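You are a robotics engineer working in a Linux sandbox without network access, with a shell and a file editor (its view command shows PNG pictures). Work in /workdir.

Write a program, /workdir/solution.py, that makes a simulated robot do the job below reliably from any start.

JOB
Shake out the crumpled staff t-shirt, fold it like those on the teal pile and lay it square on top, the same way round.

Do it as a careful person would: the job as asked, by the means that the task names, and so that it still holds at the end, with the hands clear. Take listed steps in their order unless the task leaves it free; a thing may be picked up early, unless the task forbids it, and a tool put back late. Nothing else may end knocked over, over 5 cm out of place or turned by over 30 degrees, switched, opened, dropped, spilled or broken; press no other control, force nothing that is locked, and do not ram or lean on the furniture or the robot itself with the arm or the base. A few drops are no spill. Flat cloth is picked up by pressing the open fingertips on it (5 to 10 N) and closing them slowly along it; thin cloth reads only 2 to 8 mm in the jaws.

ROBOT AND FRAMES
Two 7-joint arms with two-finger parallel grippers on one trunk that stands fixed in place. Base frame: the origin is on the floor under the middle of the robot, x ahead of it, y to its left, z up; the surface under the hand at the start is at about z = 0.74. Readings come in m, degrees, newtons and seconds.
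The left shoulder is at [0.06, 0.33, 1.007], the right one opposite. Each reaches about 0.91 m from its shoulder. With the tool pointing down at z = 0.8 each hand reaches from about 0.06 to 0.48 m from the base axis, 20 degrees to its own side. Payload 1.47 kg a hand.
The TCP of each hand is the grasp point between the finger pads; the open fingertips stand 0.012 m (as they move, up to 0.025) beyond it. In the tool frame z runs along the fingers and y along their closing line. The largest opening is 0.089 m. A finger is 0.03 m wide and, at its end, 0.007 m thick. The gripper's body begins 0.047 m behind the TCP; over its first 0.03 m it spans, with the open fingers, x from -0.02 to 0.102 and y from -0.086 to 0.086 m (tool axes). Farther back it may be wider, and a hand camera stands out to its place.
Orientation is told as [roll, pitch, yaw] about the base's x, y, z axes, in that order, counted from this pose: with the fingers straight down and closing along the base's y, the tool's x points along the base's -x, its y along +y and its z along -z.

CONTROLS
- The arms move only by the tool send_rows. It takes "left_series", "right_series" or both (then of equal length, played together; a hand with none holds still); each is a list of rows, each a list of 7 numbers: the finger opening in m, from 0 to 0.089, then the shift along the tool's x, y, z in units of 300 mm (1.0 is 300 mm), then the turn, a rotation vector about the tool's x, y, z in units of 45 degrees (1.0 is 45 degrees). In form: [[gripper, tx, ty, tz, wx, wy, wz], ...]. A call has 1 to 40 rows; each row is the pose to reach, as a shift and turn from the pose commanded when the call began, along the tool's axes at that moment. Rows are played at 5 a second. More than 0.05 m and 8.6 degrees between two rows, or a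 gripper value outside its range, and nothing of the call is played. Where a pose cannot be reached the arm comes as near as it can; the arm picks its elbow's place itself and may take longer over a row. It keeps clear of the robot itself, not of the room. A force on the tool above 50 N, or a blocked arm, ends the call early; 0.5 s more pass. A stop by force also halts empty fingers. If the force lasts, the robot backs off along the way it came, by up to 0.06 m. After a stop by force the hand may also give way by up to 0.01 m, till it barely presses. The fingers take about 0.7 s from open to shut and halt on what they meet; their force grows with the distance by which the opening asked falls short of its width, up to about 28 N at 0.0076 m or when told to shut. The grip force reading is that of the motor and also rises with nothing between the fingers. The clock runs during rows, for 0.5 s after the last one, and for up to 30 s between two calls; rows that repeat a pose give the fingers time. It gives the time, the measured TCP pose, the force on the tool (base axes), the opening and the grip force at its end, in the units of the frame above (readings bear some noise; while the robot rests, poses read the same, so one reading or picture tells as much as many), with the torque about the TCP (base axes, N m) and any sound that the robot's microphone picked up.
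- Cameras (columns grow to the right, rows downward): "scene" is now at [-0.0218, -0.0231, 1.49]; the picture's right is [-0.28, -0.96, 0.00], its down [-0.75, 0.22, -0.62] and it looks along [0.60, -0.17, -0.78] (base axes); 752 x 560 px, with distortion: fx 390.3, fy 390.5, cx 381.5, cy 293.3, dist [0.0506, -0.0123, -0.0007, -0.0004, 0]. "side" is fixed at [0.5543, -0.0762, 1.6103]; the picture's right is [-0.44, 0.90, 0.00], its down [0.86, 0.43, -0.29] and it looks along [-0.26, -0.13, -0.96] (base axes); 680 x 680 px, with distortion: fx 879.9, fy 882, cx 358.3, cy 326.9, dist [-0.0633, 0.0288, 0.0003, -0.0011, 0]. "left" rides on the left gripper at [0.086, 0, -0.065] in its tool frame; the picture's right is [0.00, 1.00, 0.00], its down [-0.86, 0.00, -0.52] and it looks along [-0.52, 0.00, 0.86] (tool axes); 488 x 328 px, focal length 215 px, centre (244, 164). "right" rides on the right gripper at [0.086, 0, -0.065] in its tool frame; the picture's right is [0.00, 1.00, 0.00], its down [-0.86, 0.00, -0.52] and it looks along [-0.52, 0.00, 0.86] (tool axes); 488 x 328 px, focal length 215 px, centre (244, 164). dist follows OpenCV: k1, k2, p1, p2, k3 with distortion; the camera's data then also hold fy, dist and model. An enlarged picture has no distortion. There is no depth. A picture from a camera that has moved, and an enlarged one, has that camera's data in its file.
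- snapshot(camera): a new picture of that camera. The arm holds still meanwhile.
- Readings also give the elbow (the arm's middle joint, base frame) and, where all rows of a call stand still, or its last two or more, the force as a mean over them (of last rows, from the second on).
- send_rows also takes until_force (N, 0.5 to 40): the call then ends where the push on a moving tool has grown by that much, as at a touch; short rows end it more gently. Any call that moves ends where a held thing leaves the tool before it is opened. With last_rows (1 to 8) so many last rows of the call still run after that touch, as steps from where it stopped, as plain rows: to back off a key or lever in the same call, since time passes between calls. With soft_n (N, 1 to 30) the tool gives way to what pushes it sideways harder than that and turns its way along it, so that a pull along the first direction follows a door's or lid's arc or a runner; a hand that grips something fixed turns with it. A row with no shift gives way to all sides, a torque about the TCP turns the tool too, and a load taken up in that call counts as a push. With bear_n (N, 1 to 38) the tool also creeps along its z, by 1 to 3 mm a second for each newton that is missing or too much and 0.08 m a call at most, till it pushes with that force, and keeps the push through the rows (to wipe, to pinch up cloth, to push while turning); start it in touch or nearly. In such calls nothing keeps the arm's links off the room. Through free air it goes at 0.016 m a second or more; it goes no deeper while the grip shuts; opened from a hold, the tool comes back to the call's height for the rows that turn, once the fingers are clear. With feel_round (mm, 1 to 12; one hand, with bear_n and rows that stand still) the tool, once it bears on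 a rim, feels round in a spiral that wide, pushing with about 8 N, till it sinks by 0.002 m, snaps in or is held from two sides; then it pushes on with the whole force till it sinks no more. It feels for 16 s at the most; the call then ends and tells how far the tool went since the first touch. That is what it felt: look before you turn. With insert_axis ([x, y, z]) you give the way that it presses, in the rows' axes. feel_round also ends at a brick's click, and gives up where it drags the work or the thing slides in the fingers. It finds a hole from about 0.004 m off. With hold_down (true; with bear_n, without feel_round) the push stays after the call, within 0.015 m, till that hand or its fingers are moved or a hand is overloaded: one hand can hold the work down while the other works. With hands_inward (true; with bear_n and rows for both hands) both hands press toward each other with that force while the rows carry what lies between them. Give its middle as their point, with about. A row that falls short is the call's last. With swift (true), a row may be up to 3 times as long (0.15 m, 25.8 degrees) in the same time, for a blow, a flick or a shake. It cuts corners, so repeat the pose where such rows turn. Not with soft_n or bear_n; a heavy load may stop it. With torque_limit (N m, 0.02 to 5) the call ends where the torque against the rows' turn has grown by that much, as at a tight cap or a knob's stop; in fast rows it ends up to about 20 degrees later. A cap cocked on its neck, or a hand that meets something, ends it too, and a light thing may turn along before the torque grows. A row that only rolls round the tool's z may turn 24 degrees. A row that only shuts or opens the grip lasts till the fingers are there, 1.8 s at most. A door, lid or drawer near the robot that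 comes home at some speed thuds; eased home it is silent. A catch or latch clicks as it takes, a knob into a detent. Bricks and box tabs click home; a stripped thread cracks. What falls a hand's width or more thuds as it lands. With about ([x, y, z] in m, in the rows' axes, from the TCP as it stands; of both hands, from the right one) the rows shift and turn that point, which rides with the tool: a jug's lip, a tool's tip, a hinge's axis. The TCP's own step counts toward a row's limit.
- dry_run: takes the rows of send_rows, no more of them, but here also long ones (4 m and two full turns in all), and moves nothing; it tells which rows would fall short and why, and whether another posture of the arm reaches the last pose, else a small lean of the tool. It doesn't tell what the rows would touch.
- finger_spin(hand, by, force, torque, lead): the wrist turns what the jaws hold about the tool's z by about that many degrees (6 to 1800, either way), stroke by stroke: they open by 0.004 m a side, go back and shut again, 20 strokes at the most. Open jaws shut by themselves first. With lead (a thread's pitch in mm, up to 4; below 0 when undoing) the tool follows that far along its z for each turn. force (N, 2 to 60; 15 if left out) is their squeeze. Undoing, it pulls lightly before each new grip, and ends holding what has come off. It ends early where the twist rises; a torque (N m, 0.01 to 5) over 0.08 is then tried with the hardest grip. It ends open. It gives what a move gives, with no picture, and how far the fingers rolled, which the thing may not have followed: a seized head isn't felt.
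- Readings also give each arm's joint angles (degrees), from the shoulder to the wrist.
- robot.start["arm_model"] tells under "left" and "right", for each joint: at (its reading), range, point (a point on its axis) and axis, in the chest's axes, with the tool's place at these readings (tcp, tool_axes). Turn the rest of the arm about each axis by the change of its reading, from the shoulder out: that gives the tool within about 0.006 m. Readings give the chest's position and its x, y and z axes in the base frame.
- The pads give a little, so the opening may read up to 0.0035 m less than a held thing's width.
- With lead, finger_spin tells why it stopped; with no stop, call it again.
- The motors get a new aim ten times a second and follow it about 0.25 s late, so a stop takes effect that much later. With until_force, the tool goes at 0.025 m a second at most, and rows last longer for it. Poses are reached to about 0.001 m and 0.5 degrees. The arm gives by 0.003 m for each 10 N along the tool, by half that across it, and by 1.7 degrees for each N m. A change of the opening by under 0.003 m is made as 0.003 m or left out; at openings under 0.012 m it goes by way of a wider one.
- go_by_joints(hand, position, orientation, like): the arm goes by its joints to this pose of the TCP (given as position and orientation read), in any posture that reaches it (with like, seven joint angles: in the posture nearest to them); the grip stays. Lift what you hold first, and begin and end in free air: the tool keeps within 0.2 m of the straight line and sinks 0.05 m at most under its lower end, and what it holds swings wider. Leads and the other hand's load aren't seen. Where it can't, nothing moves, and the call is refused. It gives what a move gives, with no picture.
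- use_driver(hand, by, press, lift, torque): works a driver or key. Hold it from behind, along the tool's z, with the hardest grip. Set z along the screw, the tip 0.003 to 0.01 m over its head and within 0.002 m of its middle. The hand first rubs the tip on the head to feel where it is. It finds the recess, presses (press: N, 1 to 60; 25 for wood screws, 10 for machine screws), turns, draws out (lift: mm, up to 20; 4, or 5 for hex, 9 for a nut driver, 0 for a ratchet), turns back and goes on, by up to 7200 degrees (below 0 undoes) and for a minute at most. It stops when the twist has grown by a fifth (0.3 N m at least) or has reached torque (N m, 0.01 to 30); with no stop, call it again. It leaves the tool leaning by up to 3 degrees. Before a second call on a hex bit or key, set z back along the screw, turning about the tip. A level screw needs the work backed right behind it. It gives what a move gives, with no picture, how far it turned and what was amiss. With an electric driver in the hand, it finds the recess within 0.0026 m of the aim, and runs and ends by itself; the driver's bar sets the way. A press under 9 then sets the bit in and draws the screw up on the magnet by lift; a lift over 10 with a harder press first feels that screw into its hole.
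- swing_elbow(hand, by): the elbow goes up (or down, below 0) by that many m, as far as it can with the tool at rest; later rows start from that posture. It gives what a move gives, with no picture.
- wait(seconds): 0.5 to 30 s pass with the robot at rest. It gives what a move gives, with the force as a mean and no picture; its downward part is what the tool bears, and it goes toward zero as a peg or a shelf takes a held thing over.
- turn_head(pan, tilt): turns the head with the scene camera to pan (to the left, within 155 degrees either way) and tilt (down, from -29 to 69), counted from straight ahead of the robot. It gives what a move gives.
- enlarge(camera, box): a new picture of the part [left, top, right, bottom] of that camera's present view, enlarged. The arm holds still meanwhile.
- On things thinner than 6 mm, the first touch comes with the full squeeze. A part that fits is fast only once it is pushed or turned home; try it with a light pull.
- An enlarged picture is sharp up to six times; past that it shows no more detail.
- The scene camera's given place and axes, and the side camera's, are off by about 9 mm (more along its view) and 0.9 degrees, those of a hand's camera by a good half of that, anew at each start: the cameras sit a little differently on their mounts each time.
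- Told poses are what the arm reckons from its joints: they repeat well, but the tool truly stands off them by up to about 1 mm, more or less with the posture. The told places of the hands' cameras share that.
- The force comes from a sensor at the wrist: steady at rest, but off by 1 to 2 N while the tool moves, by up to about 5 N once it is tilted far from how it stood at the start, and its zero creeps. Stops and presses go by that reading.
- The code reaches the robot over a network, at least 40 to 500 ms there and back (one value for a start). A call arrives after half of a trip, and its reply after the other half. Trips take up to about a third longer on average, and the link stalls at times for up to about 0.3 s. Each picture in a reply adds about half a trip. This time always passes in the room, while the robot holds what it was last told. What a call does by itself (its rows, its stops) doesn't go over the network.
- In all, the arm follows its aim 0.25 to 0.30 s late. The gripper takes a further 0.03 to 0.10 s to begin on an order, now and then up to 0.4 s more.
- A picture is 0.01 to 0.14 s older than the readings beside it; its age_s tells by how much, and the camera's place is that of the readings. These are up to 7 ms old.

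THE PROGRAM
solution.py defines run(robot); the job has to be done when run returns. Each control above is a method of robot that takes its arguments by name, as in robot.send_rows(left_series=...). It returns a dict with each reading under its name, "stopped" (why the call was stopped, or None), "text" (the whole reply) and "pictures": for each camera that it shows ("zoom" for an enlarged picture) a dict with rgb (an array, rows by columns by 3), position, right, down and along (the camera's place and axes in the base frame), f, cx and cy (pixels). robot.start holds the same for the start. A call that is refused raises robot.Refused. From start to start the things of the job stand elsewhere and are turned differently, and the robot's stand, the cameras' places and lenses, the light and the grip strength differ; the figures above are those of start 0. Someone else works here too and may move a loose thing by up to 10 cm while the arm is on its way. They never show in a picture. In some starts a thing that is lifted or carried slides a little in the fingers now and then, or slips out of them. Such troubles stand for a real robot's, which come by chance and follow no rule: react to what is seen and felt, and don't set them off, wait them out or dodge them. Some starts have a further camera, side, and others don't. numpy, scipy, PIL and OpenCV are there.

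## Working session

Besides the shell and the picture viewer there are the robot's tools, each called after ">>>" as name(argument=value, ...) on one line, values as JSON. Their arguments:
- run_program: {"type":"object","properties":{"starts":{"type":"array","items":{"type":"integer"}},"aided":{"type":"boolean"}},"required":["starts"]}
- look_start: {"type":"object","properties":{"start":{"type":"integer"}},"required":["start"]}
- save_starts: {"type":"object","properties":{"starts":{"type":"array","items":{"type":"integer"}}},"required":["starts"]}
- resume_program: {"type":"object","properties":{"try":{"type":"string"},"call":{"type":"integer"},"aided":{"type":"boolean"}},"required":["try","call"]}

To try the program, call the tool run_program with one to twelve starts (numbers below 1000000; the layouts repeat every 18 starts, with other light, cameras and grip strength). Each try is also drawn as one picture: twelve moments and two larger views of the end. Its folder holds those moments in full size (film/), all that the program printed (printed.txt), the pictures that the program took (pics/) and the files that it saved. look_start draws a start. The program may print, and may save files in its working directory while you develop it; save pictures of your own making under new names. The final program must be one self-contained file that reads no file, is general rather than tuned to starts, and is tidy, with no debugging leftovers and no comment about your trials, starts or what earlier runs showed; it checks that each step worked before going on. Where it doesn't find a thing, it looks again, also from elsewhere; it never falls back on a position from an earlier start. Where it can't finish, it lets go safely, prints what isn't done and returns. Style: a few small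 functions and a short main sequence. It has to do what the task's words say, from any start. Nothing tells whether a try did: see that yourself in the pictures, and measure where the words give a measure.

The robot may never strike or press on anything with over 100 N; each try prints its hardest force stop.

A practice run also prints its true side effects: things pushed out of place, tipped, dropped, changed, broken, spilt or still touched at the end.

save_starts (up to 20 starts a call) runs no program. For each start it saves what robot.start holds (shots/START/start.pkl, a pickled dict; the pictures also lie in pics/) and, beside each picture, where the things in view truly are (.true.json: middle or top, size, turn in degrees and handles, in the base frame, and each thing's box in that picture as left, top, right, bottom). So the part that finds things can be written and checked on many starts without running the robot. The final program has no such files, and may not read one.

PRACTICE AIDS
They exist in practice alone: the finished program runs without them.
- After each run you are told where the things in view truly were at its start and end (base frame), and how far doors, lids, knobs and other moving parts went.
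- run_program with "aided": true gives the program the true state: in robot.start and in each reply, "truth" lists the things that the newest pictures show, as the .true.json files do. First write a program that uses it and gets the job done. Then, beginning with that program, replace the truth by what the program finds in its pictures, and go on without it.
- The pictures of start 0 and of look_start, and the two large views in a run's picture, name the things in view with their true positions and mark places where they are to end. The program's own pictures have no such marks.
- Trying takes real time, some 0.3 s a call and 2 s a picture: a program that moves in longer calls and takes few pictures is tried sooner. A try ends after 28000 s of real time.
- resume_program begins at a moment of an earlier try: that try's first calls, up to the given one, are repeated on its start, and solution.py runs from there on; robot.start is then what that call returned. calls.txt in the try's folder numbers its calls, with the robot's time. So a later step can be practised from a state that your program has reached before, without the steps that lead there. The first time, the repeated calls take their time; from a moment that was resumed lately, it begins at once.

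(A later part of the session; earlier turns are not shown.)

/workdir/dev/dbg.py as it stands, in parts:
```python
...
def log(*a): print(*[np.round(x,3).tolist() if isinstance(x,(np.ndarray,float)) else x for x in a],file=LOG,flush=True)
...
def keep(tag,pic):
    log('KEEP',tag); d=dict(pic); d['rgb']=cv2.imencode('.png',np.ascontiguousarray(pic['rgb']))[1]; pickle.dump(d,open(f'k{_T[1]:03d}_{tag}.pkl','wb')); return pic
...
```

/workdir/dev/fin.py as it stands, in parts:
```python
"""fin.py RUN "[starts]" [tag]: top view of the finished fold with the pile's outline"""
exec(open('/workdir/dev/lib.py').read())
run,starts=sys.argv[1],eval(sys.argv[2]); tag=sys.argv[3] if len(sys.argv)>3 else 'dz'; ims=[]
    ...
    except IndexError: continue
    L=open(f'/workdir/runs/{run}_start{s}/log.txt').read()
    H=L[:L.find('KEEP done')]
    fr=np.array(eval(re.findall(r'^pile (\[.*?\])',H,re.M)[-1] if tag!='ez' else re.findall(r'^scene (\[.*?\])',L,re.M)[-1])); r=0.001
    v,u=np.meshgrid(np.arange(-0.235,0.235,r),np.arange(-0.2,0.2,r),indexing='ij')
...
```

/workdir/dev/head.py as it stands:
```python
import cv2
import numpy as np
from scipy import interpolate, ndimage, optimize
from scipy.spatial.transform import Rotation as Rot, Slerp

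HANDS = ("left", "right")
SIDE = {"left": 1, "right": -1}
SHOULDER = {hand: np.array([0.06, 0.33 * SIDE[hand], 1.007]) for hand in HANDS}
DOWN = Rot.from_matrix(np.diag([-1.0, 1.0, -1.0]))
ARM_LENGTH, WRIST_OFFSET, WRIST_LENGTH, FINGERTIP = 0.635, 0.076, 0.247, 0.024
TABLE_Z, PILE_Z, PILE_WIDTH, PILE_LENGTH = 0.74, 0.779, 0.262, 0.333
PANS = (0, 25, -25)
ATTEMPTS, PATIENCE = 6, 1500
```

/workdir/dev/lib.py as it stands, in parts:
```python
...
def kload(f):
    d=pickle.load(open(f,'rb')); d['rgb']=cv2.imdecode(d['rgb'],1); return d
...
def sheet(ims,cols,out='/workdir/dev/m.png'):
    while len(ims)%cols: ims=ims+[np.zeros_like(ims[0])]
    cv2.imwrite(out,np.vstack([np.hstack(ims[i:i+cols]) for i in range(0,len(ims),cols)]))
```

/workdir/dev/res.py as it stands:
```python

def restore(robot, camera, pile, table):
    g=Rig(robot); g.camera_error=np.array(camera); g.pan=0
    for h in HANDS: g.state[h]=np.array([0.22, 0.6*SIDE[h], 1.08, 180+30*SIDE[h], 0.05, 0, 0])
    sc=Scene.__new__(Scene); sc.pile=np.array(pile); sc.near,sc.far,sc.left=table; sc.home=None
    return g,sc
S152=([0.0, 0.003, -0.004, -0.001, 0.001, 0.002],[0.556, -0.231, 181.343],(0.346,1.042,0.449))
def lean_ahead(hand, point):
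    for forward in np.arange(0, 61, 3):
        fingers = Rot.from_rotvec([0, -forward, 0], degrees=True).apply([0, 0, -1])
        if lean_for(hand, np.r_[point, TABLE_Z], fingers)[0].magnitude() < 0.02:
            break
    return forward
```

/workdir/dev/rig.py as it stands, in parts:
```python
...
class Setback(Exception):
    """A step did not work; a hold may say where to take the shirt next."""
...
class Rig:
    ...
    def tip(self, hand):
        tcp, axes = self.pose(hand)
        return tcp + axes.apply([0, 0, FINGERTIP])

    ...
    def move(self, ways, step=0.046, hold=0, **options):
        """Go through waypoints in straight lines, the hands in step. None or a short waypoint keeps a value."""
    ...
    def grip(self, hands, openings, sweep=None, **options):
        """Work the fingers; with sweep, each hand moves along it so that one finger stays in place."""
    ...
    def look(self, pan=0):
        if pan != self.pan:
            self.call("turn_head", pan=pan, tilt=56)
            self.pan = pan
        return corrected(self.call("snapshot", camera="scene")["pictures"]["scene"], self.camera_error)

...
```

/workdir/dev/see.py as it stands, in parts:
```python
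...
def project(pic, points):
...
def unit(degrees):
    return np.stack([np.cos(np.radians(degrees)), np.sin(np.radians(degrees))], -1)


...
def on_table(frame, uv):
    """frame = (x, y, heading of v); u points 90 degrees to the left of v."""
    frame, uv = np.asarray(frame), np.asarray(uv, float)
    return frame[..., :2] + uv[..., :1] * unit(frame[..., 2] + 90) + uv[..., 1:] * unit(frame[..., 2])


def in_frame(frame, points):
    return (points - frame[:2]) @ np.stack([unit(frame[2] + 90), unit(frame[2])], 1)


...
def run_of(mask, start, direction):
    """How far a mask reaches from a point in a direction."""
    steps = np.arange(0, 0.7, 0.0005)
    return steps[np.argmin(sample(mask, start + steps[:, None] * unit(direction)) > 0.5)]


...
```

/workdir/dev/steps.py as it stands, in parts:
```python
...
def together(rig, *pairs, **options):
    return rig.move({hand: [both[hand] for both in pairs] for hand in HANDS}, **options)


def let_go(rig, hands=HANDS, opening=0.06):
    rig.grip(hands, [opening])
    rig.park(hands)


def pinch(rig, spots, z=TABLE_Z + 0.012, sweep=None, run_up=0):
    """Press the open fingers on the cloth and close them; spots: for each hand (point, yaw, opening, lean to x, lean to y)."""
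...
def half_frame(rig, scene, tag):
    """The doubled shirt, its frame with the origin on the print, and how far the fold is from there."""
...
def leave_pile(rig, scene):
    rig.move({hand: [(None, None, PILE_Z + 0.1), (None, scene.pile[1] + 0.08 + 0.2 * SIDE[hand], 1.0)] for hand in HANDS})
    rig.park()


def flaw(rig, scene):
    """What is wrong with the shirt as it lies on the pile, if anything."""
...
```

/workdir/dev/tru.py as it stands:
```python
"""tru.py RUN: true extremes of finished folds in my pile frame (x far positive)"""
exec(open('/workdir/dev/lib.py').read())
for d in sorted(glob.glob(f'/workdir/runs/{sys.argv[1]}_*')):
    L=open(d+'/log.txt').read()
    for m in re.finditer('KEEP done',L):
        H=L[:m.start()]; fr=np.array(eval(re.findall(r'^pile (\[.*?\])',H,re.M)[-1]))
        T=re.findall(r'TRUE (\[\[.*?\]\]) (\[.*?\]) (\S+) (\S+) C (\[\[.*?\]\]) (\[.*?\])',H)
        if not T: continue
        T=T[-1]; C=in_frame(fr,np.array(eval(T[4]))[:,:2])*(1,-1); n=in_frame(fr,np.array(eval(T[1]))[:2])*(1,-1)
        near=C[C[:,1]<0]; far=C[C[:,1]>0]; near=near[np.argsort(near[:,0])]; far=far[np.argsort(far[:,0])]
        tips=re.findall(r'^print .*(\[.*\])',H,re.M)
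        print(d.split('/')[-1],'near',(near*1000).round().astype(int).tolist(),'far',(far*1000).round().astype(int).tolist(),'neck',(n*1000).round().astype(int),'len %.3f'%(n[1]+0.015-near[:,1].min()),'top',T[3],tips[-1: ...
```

View /workdir/dev/m.png

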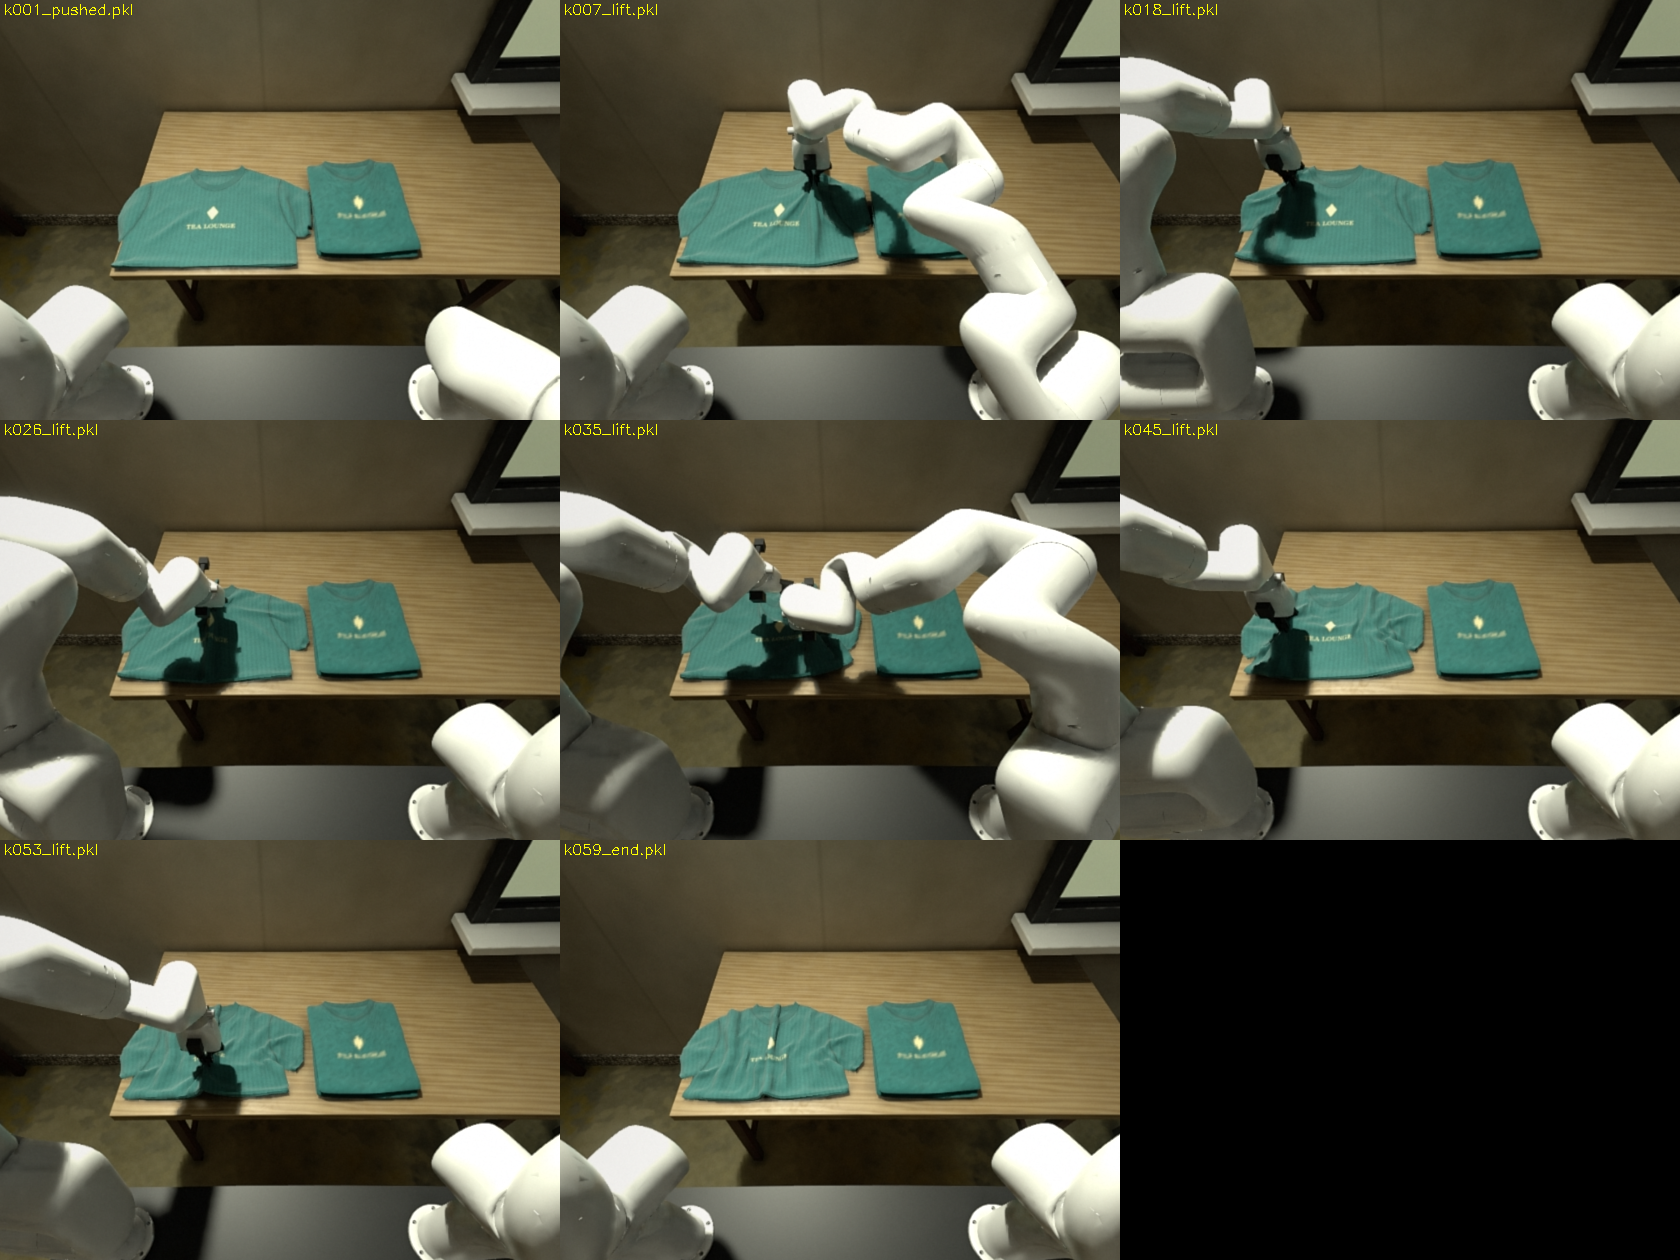

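```bash
cd /workdir && cat > dev/x1.py <<'E'

def take_side_line(rig, scene, P):
    for deeper in (0, 0.004, 0.008):
        mask, frame, fold = half_frame(rig, scene, "pushed")
        along = frame[2] - 180
        corner = on_table(frame, (P["u"][0], run_of(mask, on_table(frame, (P["u"][0], 0)), along + 180)))
        near, far = corner + (P["inset"] + deeper) * unit(along), corner + P["d"] * unit(along) + (P["u"][0] - P["u"][1]) * unit(along + 90)
        log("line", frame, corner, far, 0)
        try:
            spots = {"left": (near, 180 + along, 0.05, 0, 0), "right": (far, 180 + along, P["w"], lean_ahead("right", far), 0)}
            pinch(rig, spots, TABLE_Z + 0.016)
            log("grips", *[rig.reading[hand + "_opening"] * 1000 for hand in HANDS])
            return np.r_[corner, along]
        except Setback as reason:
            log("missed", reason)
            let_go(rig)
    raise Setback("the fingers get no hold on the doubled shirt")


def fold_sides(rig, scene, line, P):
    inset, reach = (in_frame(line, rig.tip(hand)[:2])[1] for hand in HANDS)
    v, span = PILE_LENGTH / 2 - inset + P["dv"], reach - inset + P["pull"]
    rig.move({hand: [(None, None, TABLE_Z + 0.06)] for hand in HANDS}, step=0.025)

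    def at(u, height, left, right, lag=0, hanging=1, pull=0):
        return {"left": (*on_table(scene.pile, (u, v)), PILE_Z + height, scene.pile[2], None, 0, -left),
                "right": (*on_table(scene.pile, (u + lag, v - span - pull)),
                          PILE_Z + height - hanging * P["drop"], scene.pile[2], None, 0, right)}
    u = in_frame(scene.pile, line[:2])[0]
    together(rig, at(u - 0.08, 0.25, 15, 30), at(u, 0.52, 30, 30))
    if P["shake"]:
        together(rig, *[at(u + du, 0.52 - du / 2, 30, 30, pull=-0.005) for du in (0.04, -0.04) * 2], at(u, 0.52, 30, 30), step=0.1, swift=True, hold=3)
    keep("hang", rig.look())
    together(rig, at(0.085, 0.5, 55, 60), step=0.035, hold=3)
    together(rig, at(0.03, 0.395, 45, 48), at(P["turn"], 0.26, 20, 30, P["skew"]), at(-0.1, 0.235, 22, 30, P["skew"] / 2, 0.8),
             at(P["end"] - 0.05, 0.07, 22, 33, 0.8 * P["lag"], 0.2), at(P["end"], 0.02, 20, 33, P["lag"], 0), step=0.025)
    rig.grip(HANDS, [0.03])
    leave_pile(rig, scene)
E
cat > dev/e16.py <<'E'
def run(robot):
    g,sc=restore(robot,*S152)
    P=dict(skew=0,drop=0,inset=0.011,pull=0.002,u=(0.138,0.138),end=0.121,dv=-0.003,lag=0,d=0.27,w=0.06,shake=1,turn=-0.245)
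    P.update(VAR)
    try:
        fold_sides(g, sc, take_side_line(g, sc, P), P); print(flaw(g,sc))
    except Exception as e:
        log(traceback.format_exc()); print('EXC',repr(e)[:150]); keep('exc',g.look())
E
cat > dev/rv.sh <<'E'
#!/bin/bash
# rv.sh "VAR dict" : build a resume experiment
cd /workdir; echo "VAR=dict($1)" > /tmp/w/var.py; dev/mk.sh dev/head.py dev/see.py dev/rig.py dev/steps.py dev/dbg.py dev/res.py ${X:-dev/x1.py} /tmp/w/var.py ${E:-dev/e16.py}
E
chmod +x dev/rv.sh; dev/rv.sh ""
cat > dev/fr.py <<'E'
"""fr.py RUN RUN ...: finals of resume runs (any start), latest last"""
exec(open('/workdir/dev/lib.py').read())
ims=[]
for run in sys.argv[1:]:
  for d in sorted(glob.glob(f'/workdir/runs/{run}_*')):
    fs=sorted(glob.glob(d+'/k???_dz.pkl'))
    if not fs: continue
    pic=kload(fs[0]); L=open(d+'/log.txt').read(); H=L[:L.find('KEEP done')]
    fr=np.array(eval(re.findall(r'^pile (\[.*?\])',H,re.M)[-1])); r=0.001
    v,u=np.meshgrid(np.arange(-0.235,0.235,r),np.arange(-0.2,0.2,r),indexing='ij')
    P=on_table(fr,np.stack([u,v],-1)); uv=project(pic,np.concatenate([P,np.full(P.shape[:2]+(1,),0.795)],-1)).astype(np.float32)
    im=cv2.remap(np.ascontiguousarray(pic['rgb']),uv,None,cv2.INTER_CUBIC)[:,:,::-1].copy()
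    cv2.rectangle(im,(200-143,235-201),(200+143,235+171),(0,0,255),1); cv2.putText(im,d.split('/')[-1],(3,14),0,0.5,(0,255,255),1); ims.append(im)
sheet(ims,min(4,len(ims)))
E
```

```text
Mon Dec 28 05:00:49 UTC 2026
```

>>> resume_program(try="018_start152", call=55, aided=true)

```text
start 152: the program ran to its end; ended at 198 s after 18 calls; force stops 0; side effects: shirt pile was pushed out of place; picture: runs/020_start152/film.png
truly, at the start (base frame, m): teal staff t-shirt middle [0.634, -0.169, 0.782], its own corners (two of the hem, then the upper outer ends) [[0.621, -0.107, 0.742], [0.547, -0.143, 0.741], [0.655, -0.238, 0.741], [0.565, -0.032, 0.741]], the middle of its top edge [0.662, -0.172, 0.748], 13% lying open
truly, at the end (base frame, m): teal staff t-shirt middle [0.568, -0.233, 0.79], its own corners (two of the hem, then the upper outer ends) [[0.701, -0.176, 0.782], [0.686, -0.262, 0.781], [0.611, -0.205, 0.796], [0.656, -0.268, 0.78]], the middle of its top edge [0.756, -0.244, 0.789], 30% lying open
the shirt does not lie square on the pile
```

```bash
cd /workdir && python3 dev/tru.py 020; grep "grips\|^flaw\|!!" runs/020_*/log.txt; grep send_rows runs/020_*/log.txt | cut -c1-190; python3 dev/fr.py 020
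```

```text
020_start152 near [[-124, -150], [138, -159]] far [[-152, 183], [143, 188]] neck [ 15 200] len 0.374 top 0.815 ['[0.18, 0.19]']
grips 7.2 6.7
flaw [0.01, -0.036] -0.395 [-0.151, 0.149, -0.196, 0.191]
2 send_rows 156.6 r3 | l [0.376, 0.064, 0.878] F[0.1, 0.0, 0.4] o0.0497 | r [0.633, 0.067, 0.874] F[-0.2, 0.2, -0.6] o0.0593  J [-46, -39, 77, 20, 53, 28]
5 send_rows 163.2 r7 | l [0.373, 0.064, 0.756] F[0.2, -0.1, 0.3] o0.0497 | r [0.634, 0.068, 0.757] F[-0.2, -0.1, -0.2] o0.0593  J [37, 9, 2, 34, 59, 0]
6 send_rows 166.6 r27 | l [0.375, 0.063, 0.746] F[0.7, -0.1, 6.4] o0.0072 | r [0.635, 0.069, 0.746] F[0.6, 0.7, 6.1] o0.0067  J [37, 11, 2, 34, 60, 0]
7 send_rows 167.8 r11 | l [0.373, 0.064, 0.797] F[0.2, 0.4, -0.1] o0.0067 | r [0.634, 0.067, 0.793] F[-0.2, -0.2, -1.1] o0.0067  J [37, 3, 3, 34, 58, 0]
8 send_rows 171.0 r24 | l [0.402, 0.062, 1.298] F[2.5, 0.1, -0.1] o0.0065 | r [0.661, 0.069, 1.298] F[-0.7, 0.2, -1.8] o0.0065  J [34, -7, -11, 7, 16, 23]
9 send_rows 173.3 r22 | l [0.399, 0.064, 1.299] F[2.7, 0.1, 0.2] o0.0065 | r [0.662, 0.068, 1.301] F[-1.8, 0.1, -1.0] o0.0065  J [32, -8, -10, 7, 16, 23]
11 send_rows 177.0 r27 | l [0.408, -0.318, 1.28] F[4.3, 0.3, 0.3] o0.006 | r [0.669, -0.315, 1.277] F[-2.4, -0.1, -0.7] o0.0065  J [51, 17, 4, -33, 19, 13]
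12 send_rows 185.9 r82 | l [0.407, -0.356, 0.8] F[1.0, 1.1, 2.2] o0.0055 | r [0.671, -0.348, 0.799] F[-0.2, 0.0, -0.3] o0.006  J [60, 57, 1, -18, 43, 7]
13 send_rows 187.1 r9 | l [0.406, -0.357, 0.8] F[0.7, 0.0, 0.8] o0.0293 | r [0.671, -0.348, 0.798] F[0.0, 0.0, -0.2] o0.03  J [60, 57, 1, -18, 43, 7]
14 send_rows 190.9 r10 | l [0.406, 0.047, 1.001] F[0.7, 0.0, 1.0] o0.0295 | r [0.672, -0.352, 1.001] F[0.0, -0.1, -0.2] o0.03  J [41, -15, -9, -19, 34, 7]
15 send_rows 194.5 r2 | l [0.222, 0.601, 1.081] F[0.3, 0.6, 0.3] o0.0499 | r [0.22, -0.601, 1.078] F[-0.3, 0.2, -0.4] o0.048  J [9, -48, -40, -40, -32, -13]
```

View /workdir/dev/m.png

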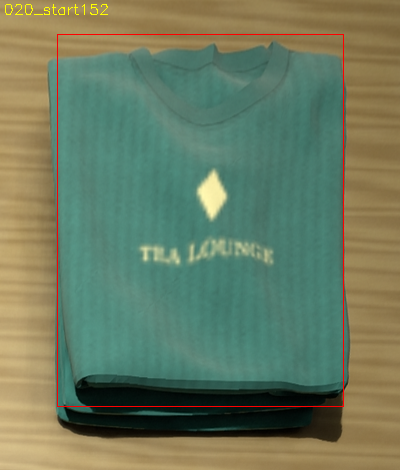

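```bash
cd /workdir && dev/rv.sh "skew=0.038,turn=-0.262,u=(0.146,0.146),dv=0.012,d=0.265,end=0.119"
```

```text
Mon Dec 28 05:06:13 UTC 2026
```

>>> resume_program(try="018_start152", call=55, aided=true)

```text
start 152: the program ran to its end; ended at 203 s after 18 calls; force stops 0; side effects: shirt pile was pushed out of place; picture: runs/021_start152/film.png
truly, at the start (base frame, m): teal staff t-shirt middle [0.634, -0.169, 0.782], its own corners (two of the hem, then the upper outer ends) [[0.621, -0.107, 0.742], [0.547, -0.143, 0.741], [0.655, -0.238, 0.741], [0.565, -0.032, 0.741]], the middle of its top edge [0.662, -0.172, 0.748], 13% lying open
truly, at the end (base frame, m): teal staff t-shirt middle [0.551, -0.234, 0.791], its own corners (two of the hem, then the upper outer ends) [[0.68, -0.198, 0.781], [0.671, -0.279, 0.782], [0.583, -0.23, 0.794], [0.618, -0.287, 0.78]], the middle of its top edge [0.741, -0.227, 0.781], 29% lying open
None
```

```bash
cd /workdir && python3 dev/tru.py 021; grep "grips\|^flaw\|!!" runs/021_*/log.txt; python3 dev/fr.py 020 021
```

```text
021_start152 near [[-129, -168], [130, -173]] far [[-143, 171], [142, 168]] neck [ -2 185] len 0.373 top 0.818 ['[0.18, 0.19]']
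grips 3.6 6.7
flaw [-0.004, -0.022] 1.605 [-0.148, 0.144, -0.196, 0.187]
```

View /workdir/dev/m.png

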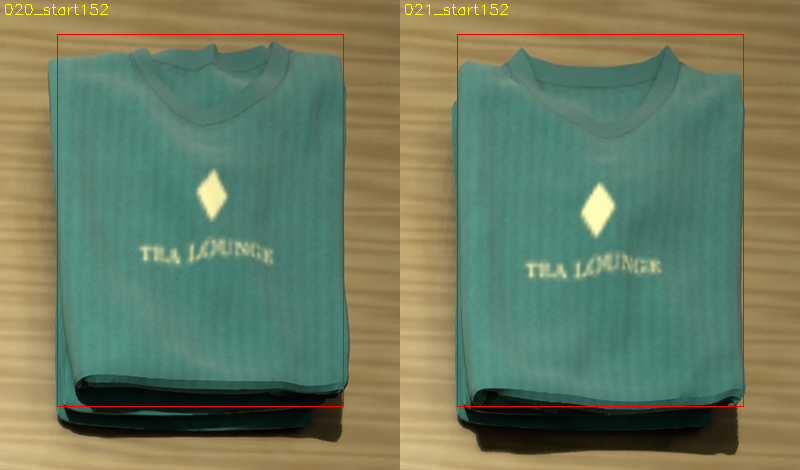

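View /workdir/runs/021_start152/film.png

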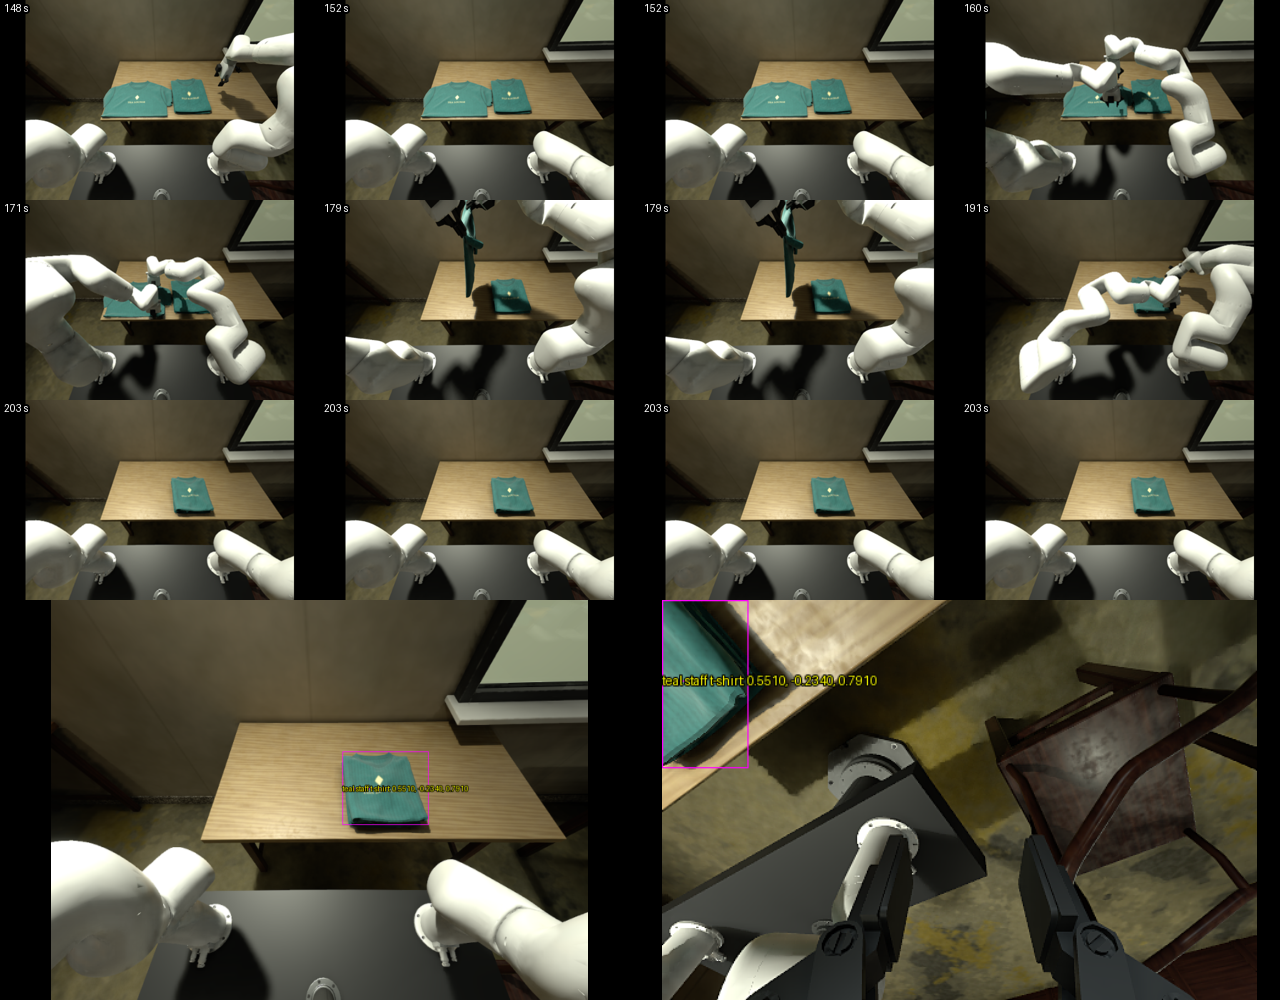

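```bash
cd /workdir && cat dev/lays.py; python3 dev/lays.py 018 "[144,152,153,154]" take,lay,exc 0.42; for s in 144 152 153 154; do echo == $s; awk '/SETBACK/{f=1} f' runs/018_start$s/log.txt | grep -v "TRUE\|OTHER\|^pile\|snapshot\|turn_head\|File\|\^\^\|~~" | grep "SETBACK\|span\|next\|hem\|missed\|holds no\|short\|force\|KEEP" | cut -c1-170 | tr '\n' ';' | cut -c1-1500; echo; done
```

```text
"""lays.py RUN starts: every take/lay picture with true corners (hem red, cuffs blue, neck yellow) and the pinch points that follow (white L, magenta R)"""
exec(open('/workdir/dev/lib.py').read())
run,starts=sys.argv[1],eval(sys.argv[2]); tags=(sys.argv[3] if len(sys.argv)>3 else 'take').split(','); k=float(sys.argv[4]) if len(sys.argv)>4 else 0.62; ims=[]
for s in starts:
    L=open(f'/workdir/runs/{run}_start{s}/log.txt').read().split('\n'); sc=[l for l in L if l.startswith('scene')][0]; py=eval(re.findall(r'\[.*?\]',sc)[0])
    for f in sorted(glob.glob(f'/workdir/runs/{run}_start{s}/k???_*.pkl')):
        n,tag=f.split('/')[-1][1:-4].split('_')
        if tag not in tags: continue
        i=[j for j,l in enumerate(L) if l.startswith(f'{int(n)} snapshot')][0]; im=top_view(kload(f),0.744).astype(np.uint8)
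        T=re.findall(r'TRUE (\[\[.*?\]\]) (\[.*?\])',' '.join(L[i:i+4]))
        if T:
            c=np.array(eval(T[0][0]))[:,:2]; dots(im,c[:1],(255,0,0),5); dots(im,c[1:2],(255,140,0),5); dots(im,c[2:3],(0,0,255),5); dots(im,c[3:],(0,200,255),5); dots(im,np.array(eval(T[0][1]))[:2],(255,255,0),5)
        if tag=='take':
            for l in L[i+1:i+16]:
                if 'snapshot' in l: break
                m=re.findall(r'\| ([lr]) (\[.*?\]) F(\[.*?\]) o([\d.]+)',l); hit=[x for x in m if eval(x[1])[2]<0.77 and float(x[3])<0.02]
                if hit:
                    for x in hit: dots(im,np.array(eval(x[1]))[:2],(255,255,255) if x[0]=='l' else (255,0,255),3)
                    break
        ims.append(crop(im,np.array([py[0]+0.13,py[1]+0.55]),1.1,0.8,f'{s} {int(n)} {tag}',k))
sheet(ims,int(1800/(550*k)))
== 144
SETBACK the shirt does not lie square on the pile;KEEP exc;KEEP exc;KEEP exc;KEEP take;KEEP take;KEEP take;KEEP cleared;KEEP end;KEEP take;KEEP take;122 send_rows 309.7 r39 | l [0.427, 0.246, 1.339] F[0.1, -3.1, -0.7] o0.0043 | r [0.427, -0.254, 1.339] F[-0.8, 2.1, -0.4] o0.0069 stopped in row 3 (left hand): the force;span 0.485;KEEP lay;hem [1.334, 0.143, 197.433] 0.019 0.11;next 0.011 0.346 right 258;KEEP take;KEEP take;144 send_rows 378.4 r24 | l [0.427, 0.351, 1.34] F[0.4, -4.2, -0.2] o0.0024 | r [0.427, -0.357, 1.339] F[-1.0, 2.3, -0.4] o0.0043 stopped in row 3 (right hand): the force;span 0.692;KEEP lay;hem [1.212, -0.16, 166.544] 0.017 0.11;next 0.013 0.617 left 79;KEEP take;160 send_rows 421.6 r18 | l [0.427, 0.328, 1.341] F[0.3, -3.8, -0.6] o0.0032 | r [0.425, -0.336, 1.341] F[-0.9, 2.5, -1.0] o0.002 stopped in row 2 (left hand): the force ;span 0.649;KEEP exc;

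== 152
SETBACK the shirt does not lie square on the pile;KEEP exc;KEEP exc;KEEP exc;KEEP cleared;KEEP end;KEEP take;KEEP take;121 send_rows 330.9 r20 | l [0.526, 0.212, 1.339] F[-0.1, -2.5, 1.1] o0.0077 | r [0.526, -0.236, 1.338] F[-0.2, 2.8, -1.1] o0.0043 stopped in row 1 (right hand): the forc;span 0.433;KEEP lay;hem [1.247, -0.273, 146.147] 0.018 0.11;next 0.018 0.387 left 0;KEEP take;KEEP take;144 send_rows 397.8 r21 | l [0.526, 0.322, 1.34] F[-0.4, -2.6, 1.1] o0.0041 | r [0.526, -0.347, 1.34] F[-0.3, 3.1, -1.1] o0.0043 stopped in row 2 (right hand): the force ;span 0.655;KEEP exc;

== 153
SETBACK the shirt sticks out over the pile;KEEP exc;KEEP exc;KEEP exc;KEEP cleared;KEEP end;KEEP take;SETBACK the left hand holds no cloth;KEEP exc;KEEP take;KEEP exc;

== 154
SETBACK the shirt sticks out over the pile;KEEP exc;KEEP exc;KEEP exc;KEEP cleared;KEEP end;KEEP take;KEEP take;119 send_rows 290.8 r22 | l [0.42, 0.496, 1.34] F[-1.0, -3.2, -0.9] o0.0044 | r [0.419, -0.095, 1.34] F[-0.4, 3.4, -0.5] o0.0033 stopped in row 2 (left hand): the force o;span 0.576;KEEP lay;hem [1.179, 0.503, 213.666] 0.016 0.11;next 0.012 0.501 right 284;KEEP take;SETBACK the left hand holds no cloth;KEEP exc;KEEP take;KEEP take;152 send_rows 403.3 r23 | l [0.421, 0.533, 1.34] F[-0.9, -3.0, -0.4] o0.0033 | r [0.419, -0.134, 1.34] F[-0.7, 3.0, -0.9] o0.0037 stopped in row 2 (right hand): the force;span 0.652;KEEP exc;
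```

View /workdir/dev/m.png

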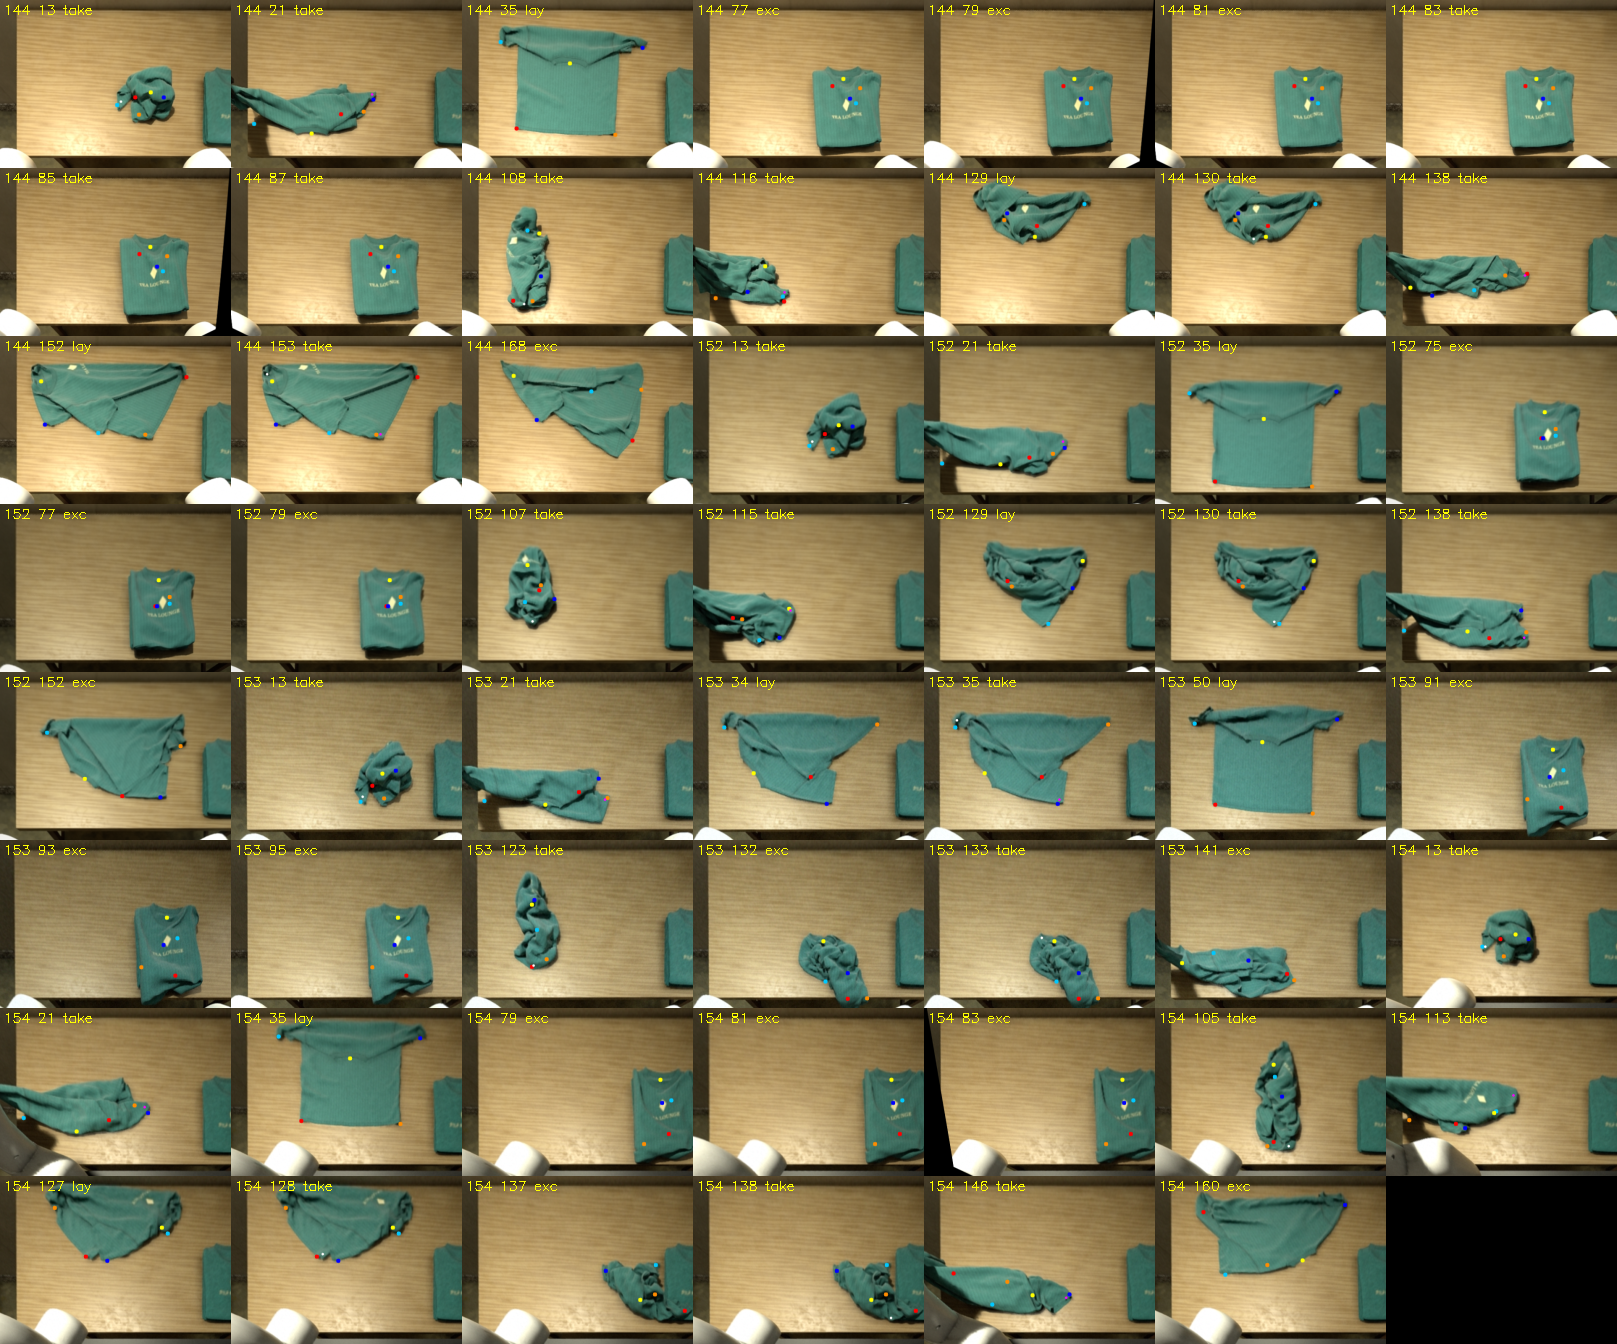

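```bash
cd /workdir && for s in 153 154; do echo == $s; grep -B9 "SETBACK the left" runs/018_start$s/log.txt | grep -v "TRUE\|OTHER" | cut -c1-60,120-260; done; echo; grep -h "holds no\|left the\|slid\|missed" runs/01[0-8]_*/log.txt | cut -c1-60 | sed 's/^[0-9]* //' | sort | uniq -c | sort -rn | head; grep -l "holds no\|missed" runs/01[0-8]_*/log.txt | wc -l;  ls -d runs/01[0-8]_* | wc -l; grep -H "holds no\|missed" runs/01[0-8]_*/log.txt | cut -c1-120
```

```text
== 153
123 snapshot 353.3 r2 | l [0.221, 0.599, 1.079] F[0.3, 0.4, 497  J [-56, -31, -1, -35, -33, -16]
pile [0.512, -0.535, 178.212] 0.331
KEEP take
124 send_rows 357.3 r3 | l [0.448, 0.231, 0.872] F[0.2, 0.8,0.0497  J [-33, -11, 46, -35, -33, -16]
125 go_by_joints 359.2 r2 | l [0.449, 0.231, 0.873] F[-0.1, 2] o0.0497  J [12, -7, 1, -35, -33, -16]
126 send_rows 361.1 r7 | l [0.447, 0.23, 0.752] F[0.2, 0.2, .0497  J [12, 8, 2, -35, -33, -16]
127 send_rows 368.9 r51 | l [0.449, 0.229, 0.746] F[-0.3, -0 o0.0497  J [12, 9, 2, -35, -33, -16]
128 send_rows 373.6 r45 | l [0.453, -0.139, 1.426] F[0.0, 0..0497 stopped in row 20 (left hand): the held thing left the tool; the commanded pose is now the J [26, -2, 22, -35, -33, -16]
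SETBACK the left hand holds no cloth
== 154
128 snapshot 311.8 r3 | l [0.22, 0.597, 1.082] F[-0.1, 0.2, o0.0514  J [-58, -31, 0, -56, -30, -1]
pile [0.412, -0.329, 179.105] 0.329
KEEP take
129 send_rows 316.4 r5 | l [0.566, 0.34, 0.872] F[-0.1, 0.1, o0.0514  J [-33, 13, 34, -56, -30, -1]
130 go_by_joints 318.7 r3 | l [0.566, 0.34, 0.873] F[-0.2, 0.3] o0.0514  J [-1, 11, 0, -56, -30, -1]
131 send_rows 319.9 r4 | l [0.566, 0.339, 0.752] F[0.0, 0.3, o0.0514  J [-1, 23, 0, -56, -30, -1]
132 send_rows 327.4 r68 | l [0.569, 0.338, 0.743] F[-0.7, 0.2] o0.0514  J [-1, 25, 0, -56, -30, -1]
133 send_rows 332.7 r58 | l [0.422, -0.018, 1.526] F[-2.8, 0 o0.0514 stopped in row 22 (left hand): the held thing left the tool; the commanded pose is now the J [12, -16, 20, -56, -30, -1]
SETBACK the left hand holds no cloth

      8 missed the left hand fell short
      5 missed the left hand holds no cloth
      4 SETBACK the left hand holds no cloth
      3 missed the right hand holds no cloth
      3 <run_path>.Setback: the right hand holds no cloth
      3 <run_path>.Setback: the left hand holds no cloth
      2 SETBACK the right hand holds no cloth
      1 send_rows 38.3 r39 | l [0.419, 0.088, 1.53] F[-1.4, -0.6,
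      1 send_rows 373.6 r45 | l [0.453, -0.139, 1.426] F[0.0, 0.
      1 send_rows 332.7 r58 | l [0.422, -0.018, 1.526] F[-2.8, 0
18
108
runs/010_start1/log.txt:<run_path>.Setback: the right hand holds no cloth
runs/010_start9/log.txt:<run_path>.Setback: the right hand holds no cloth
runs/011_start39/log.txt:<run_path>.Setback: the right hand holds no cloth
runs/011_start49/log.txt:<run_path>.Setback: the left hand holds no cloth
runs/012_start13/log.txt:<run_path>.Setback: the left hand holds no cloth
runs/013_start55/log.txt:missed the left hand fell short
runs/013_start55/log.txt:missed the right hand holds no cloth
runs/013_start56/log.txt:missed the left hand holds no cloth
runs/013_start58/log.txt:missed the left hand fell short
runs/013_start58/log.txt:missed the right hand holds no cloth
runs/013_start60/log.txt:<run_path>.Setback: the left hand holds no cloth
runs/013_start65/log.txt:missed the left hand holds no cloth
runs/014_start78/log.txt:SETBACK the right hand holds no cloth
runs/014_start78/log.txt:missed the left hand fell short
runs/014_start78/log.txt:missed the left hand fell short
runs/014_start78/log.txt:missed the left hand fell short
runs/015_start106/log.txt:SETBACK the left hand holds no cloth
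runs/016_start110/log.txt:SETBACK the right hand holds no cloth
runs/016_start114/log.txt:missed the right hand holds no cloth
runs/017_start134/log.txt:missed the left hand holds no cloth
runs/017_start134/log.txt:missed the left hand holds no cloth
runs/017_start134/log.txt:SETBACK the left hand holds no cloth
runs/017_start134/log.txt:missed the left hand fell short
runs/017_start134/log.txt:missed the left hand fell short
runs/017_start134/log.txt:missed the left hand fell short
runs/017_start142/log.txt:missed the left hand holds no cloth
runs/018_start153/log.txt:SETBACK the left hand holds no cloth
runs/018_start154/log.txt:SETBACK the left hand holds no cloth
```

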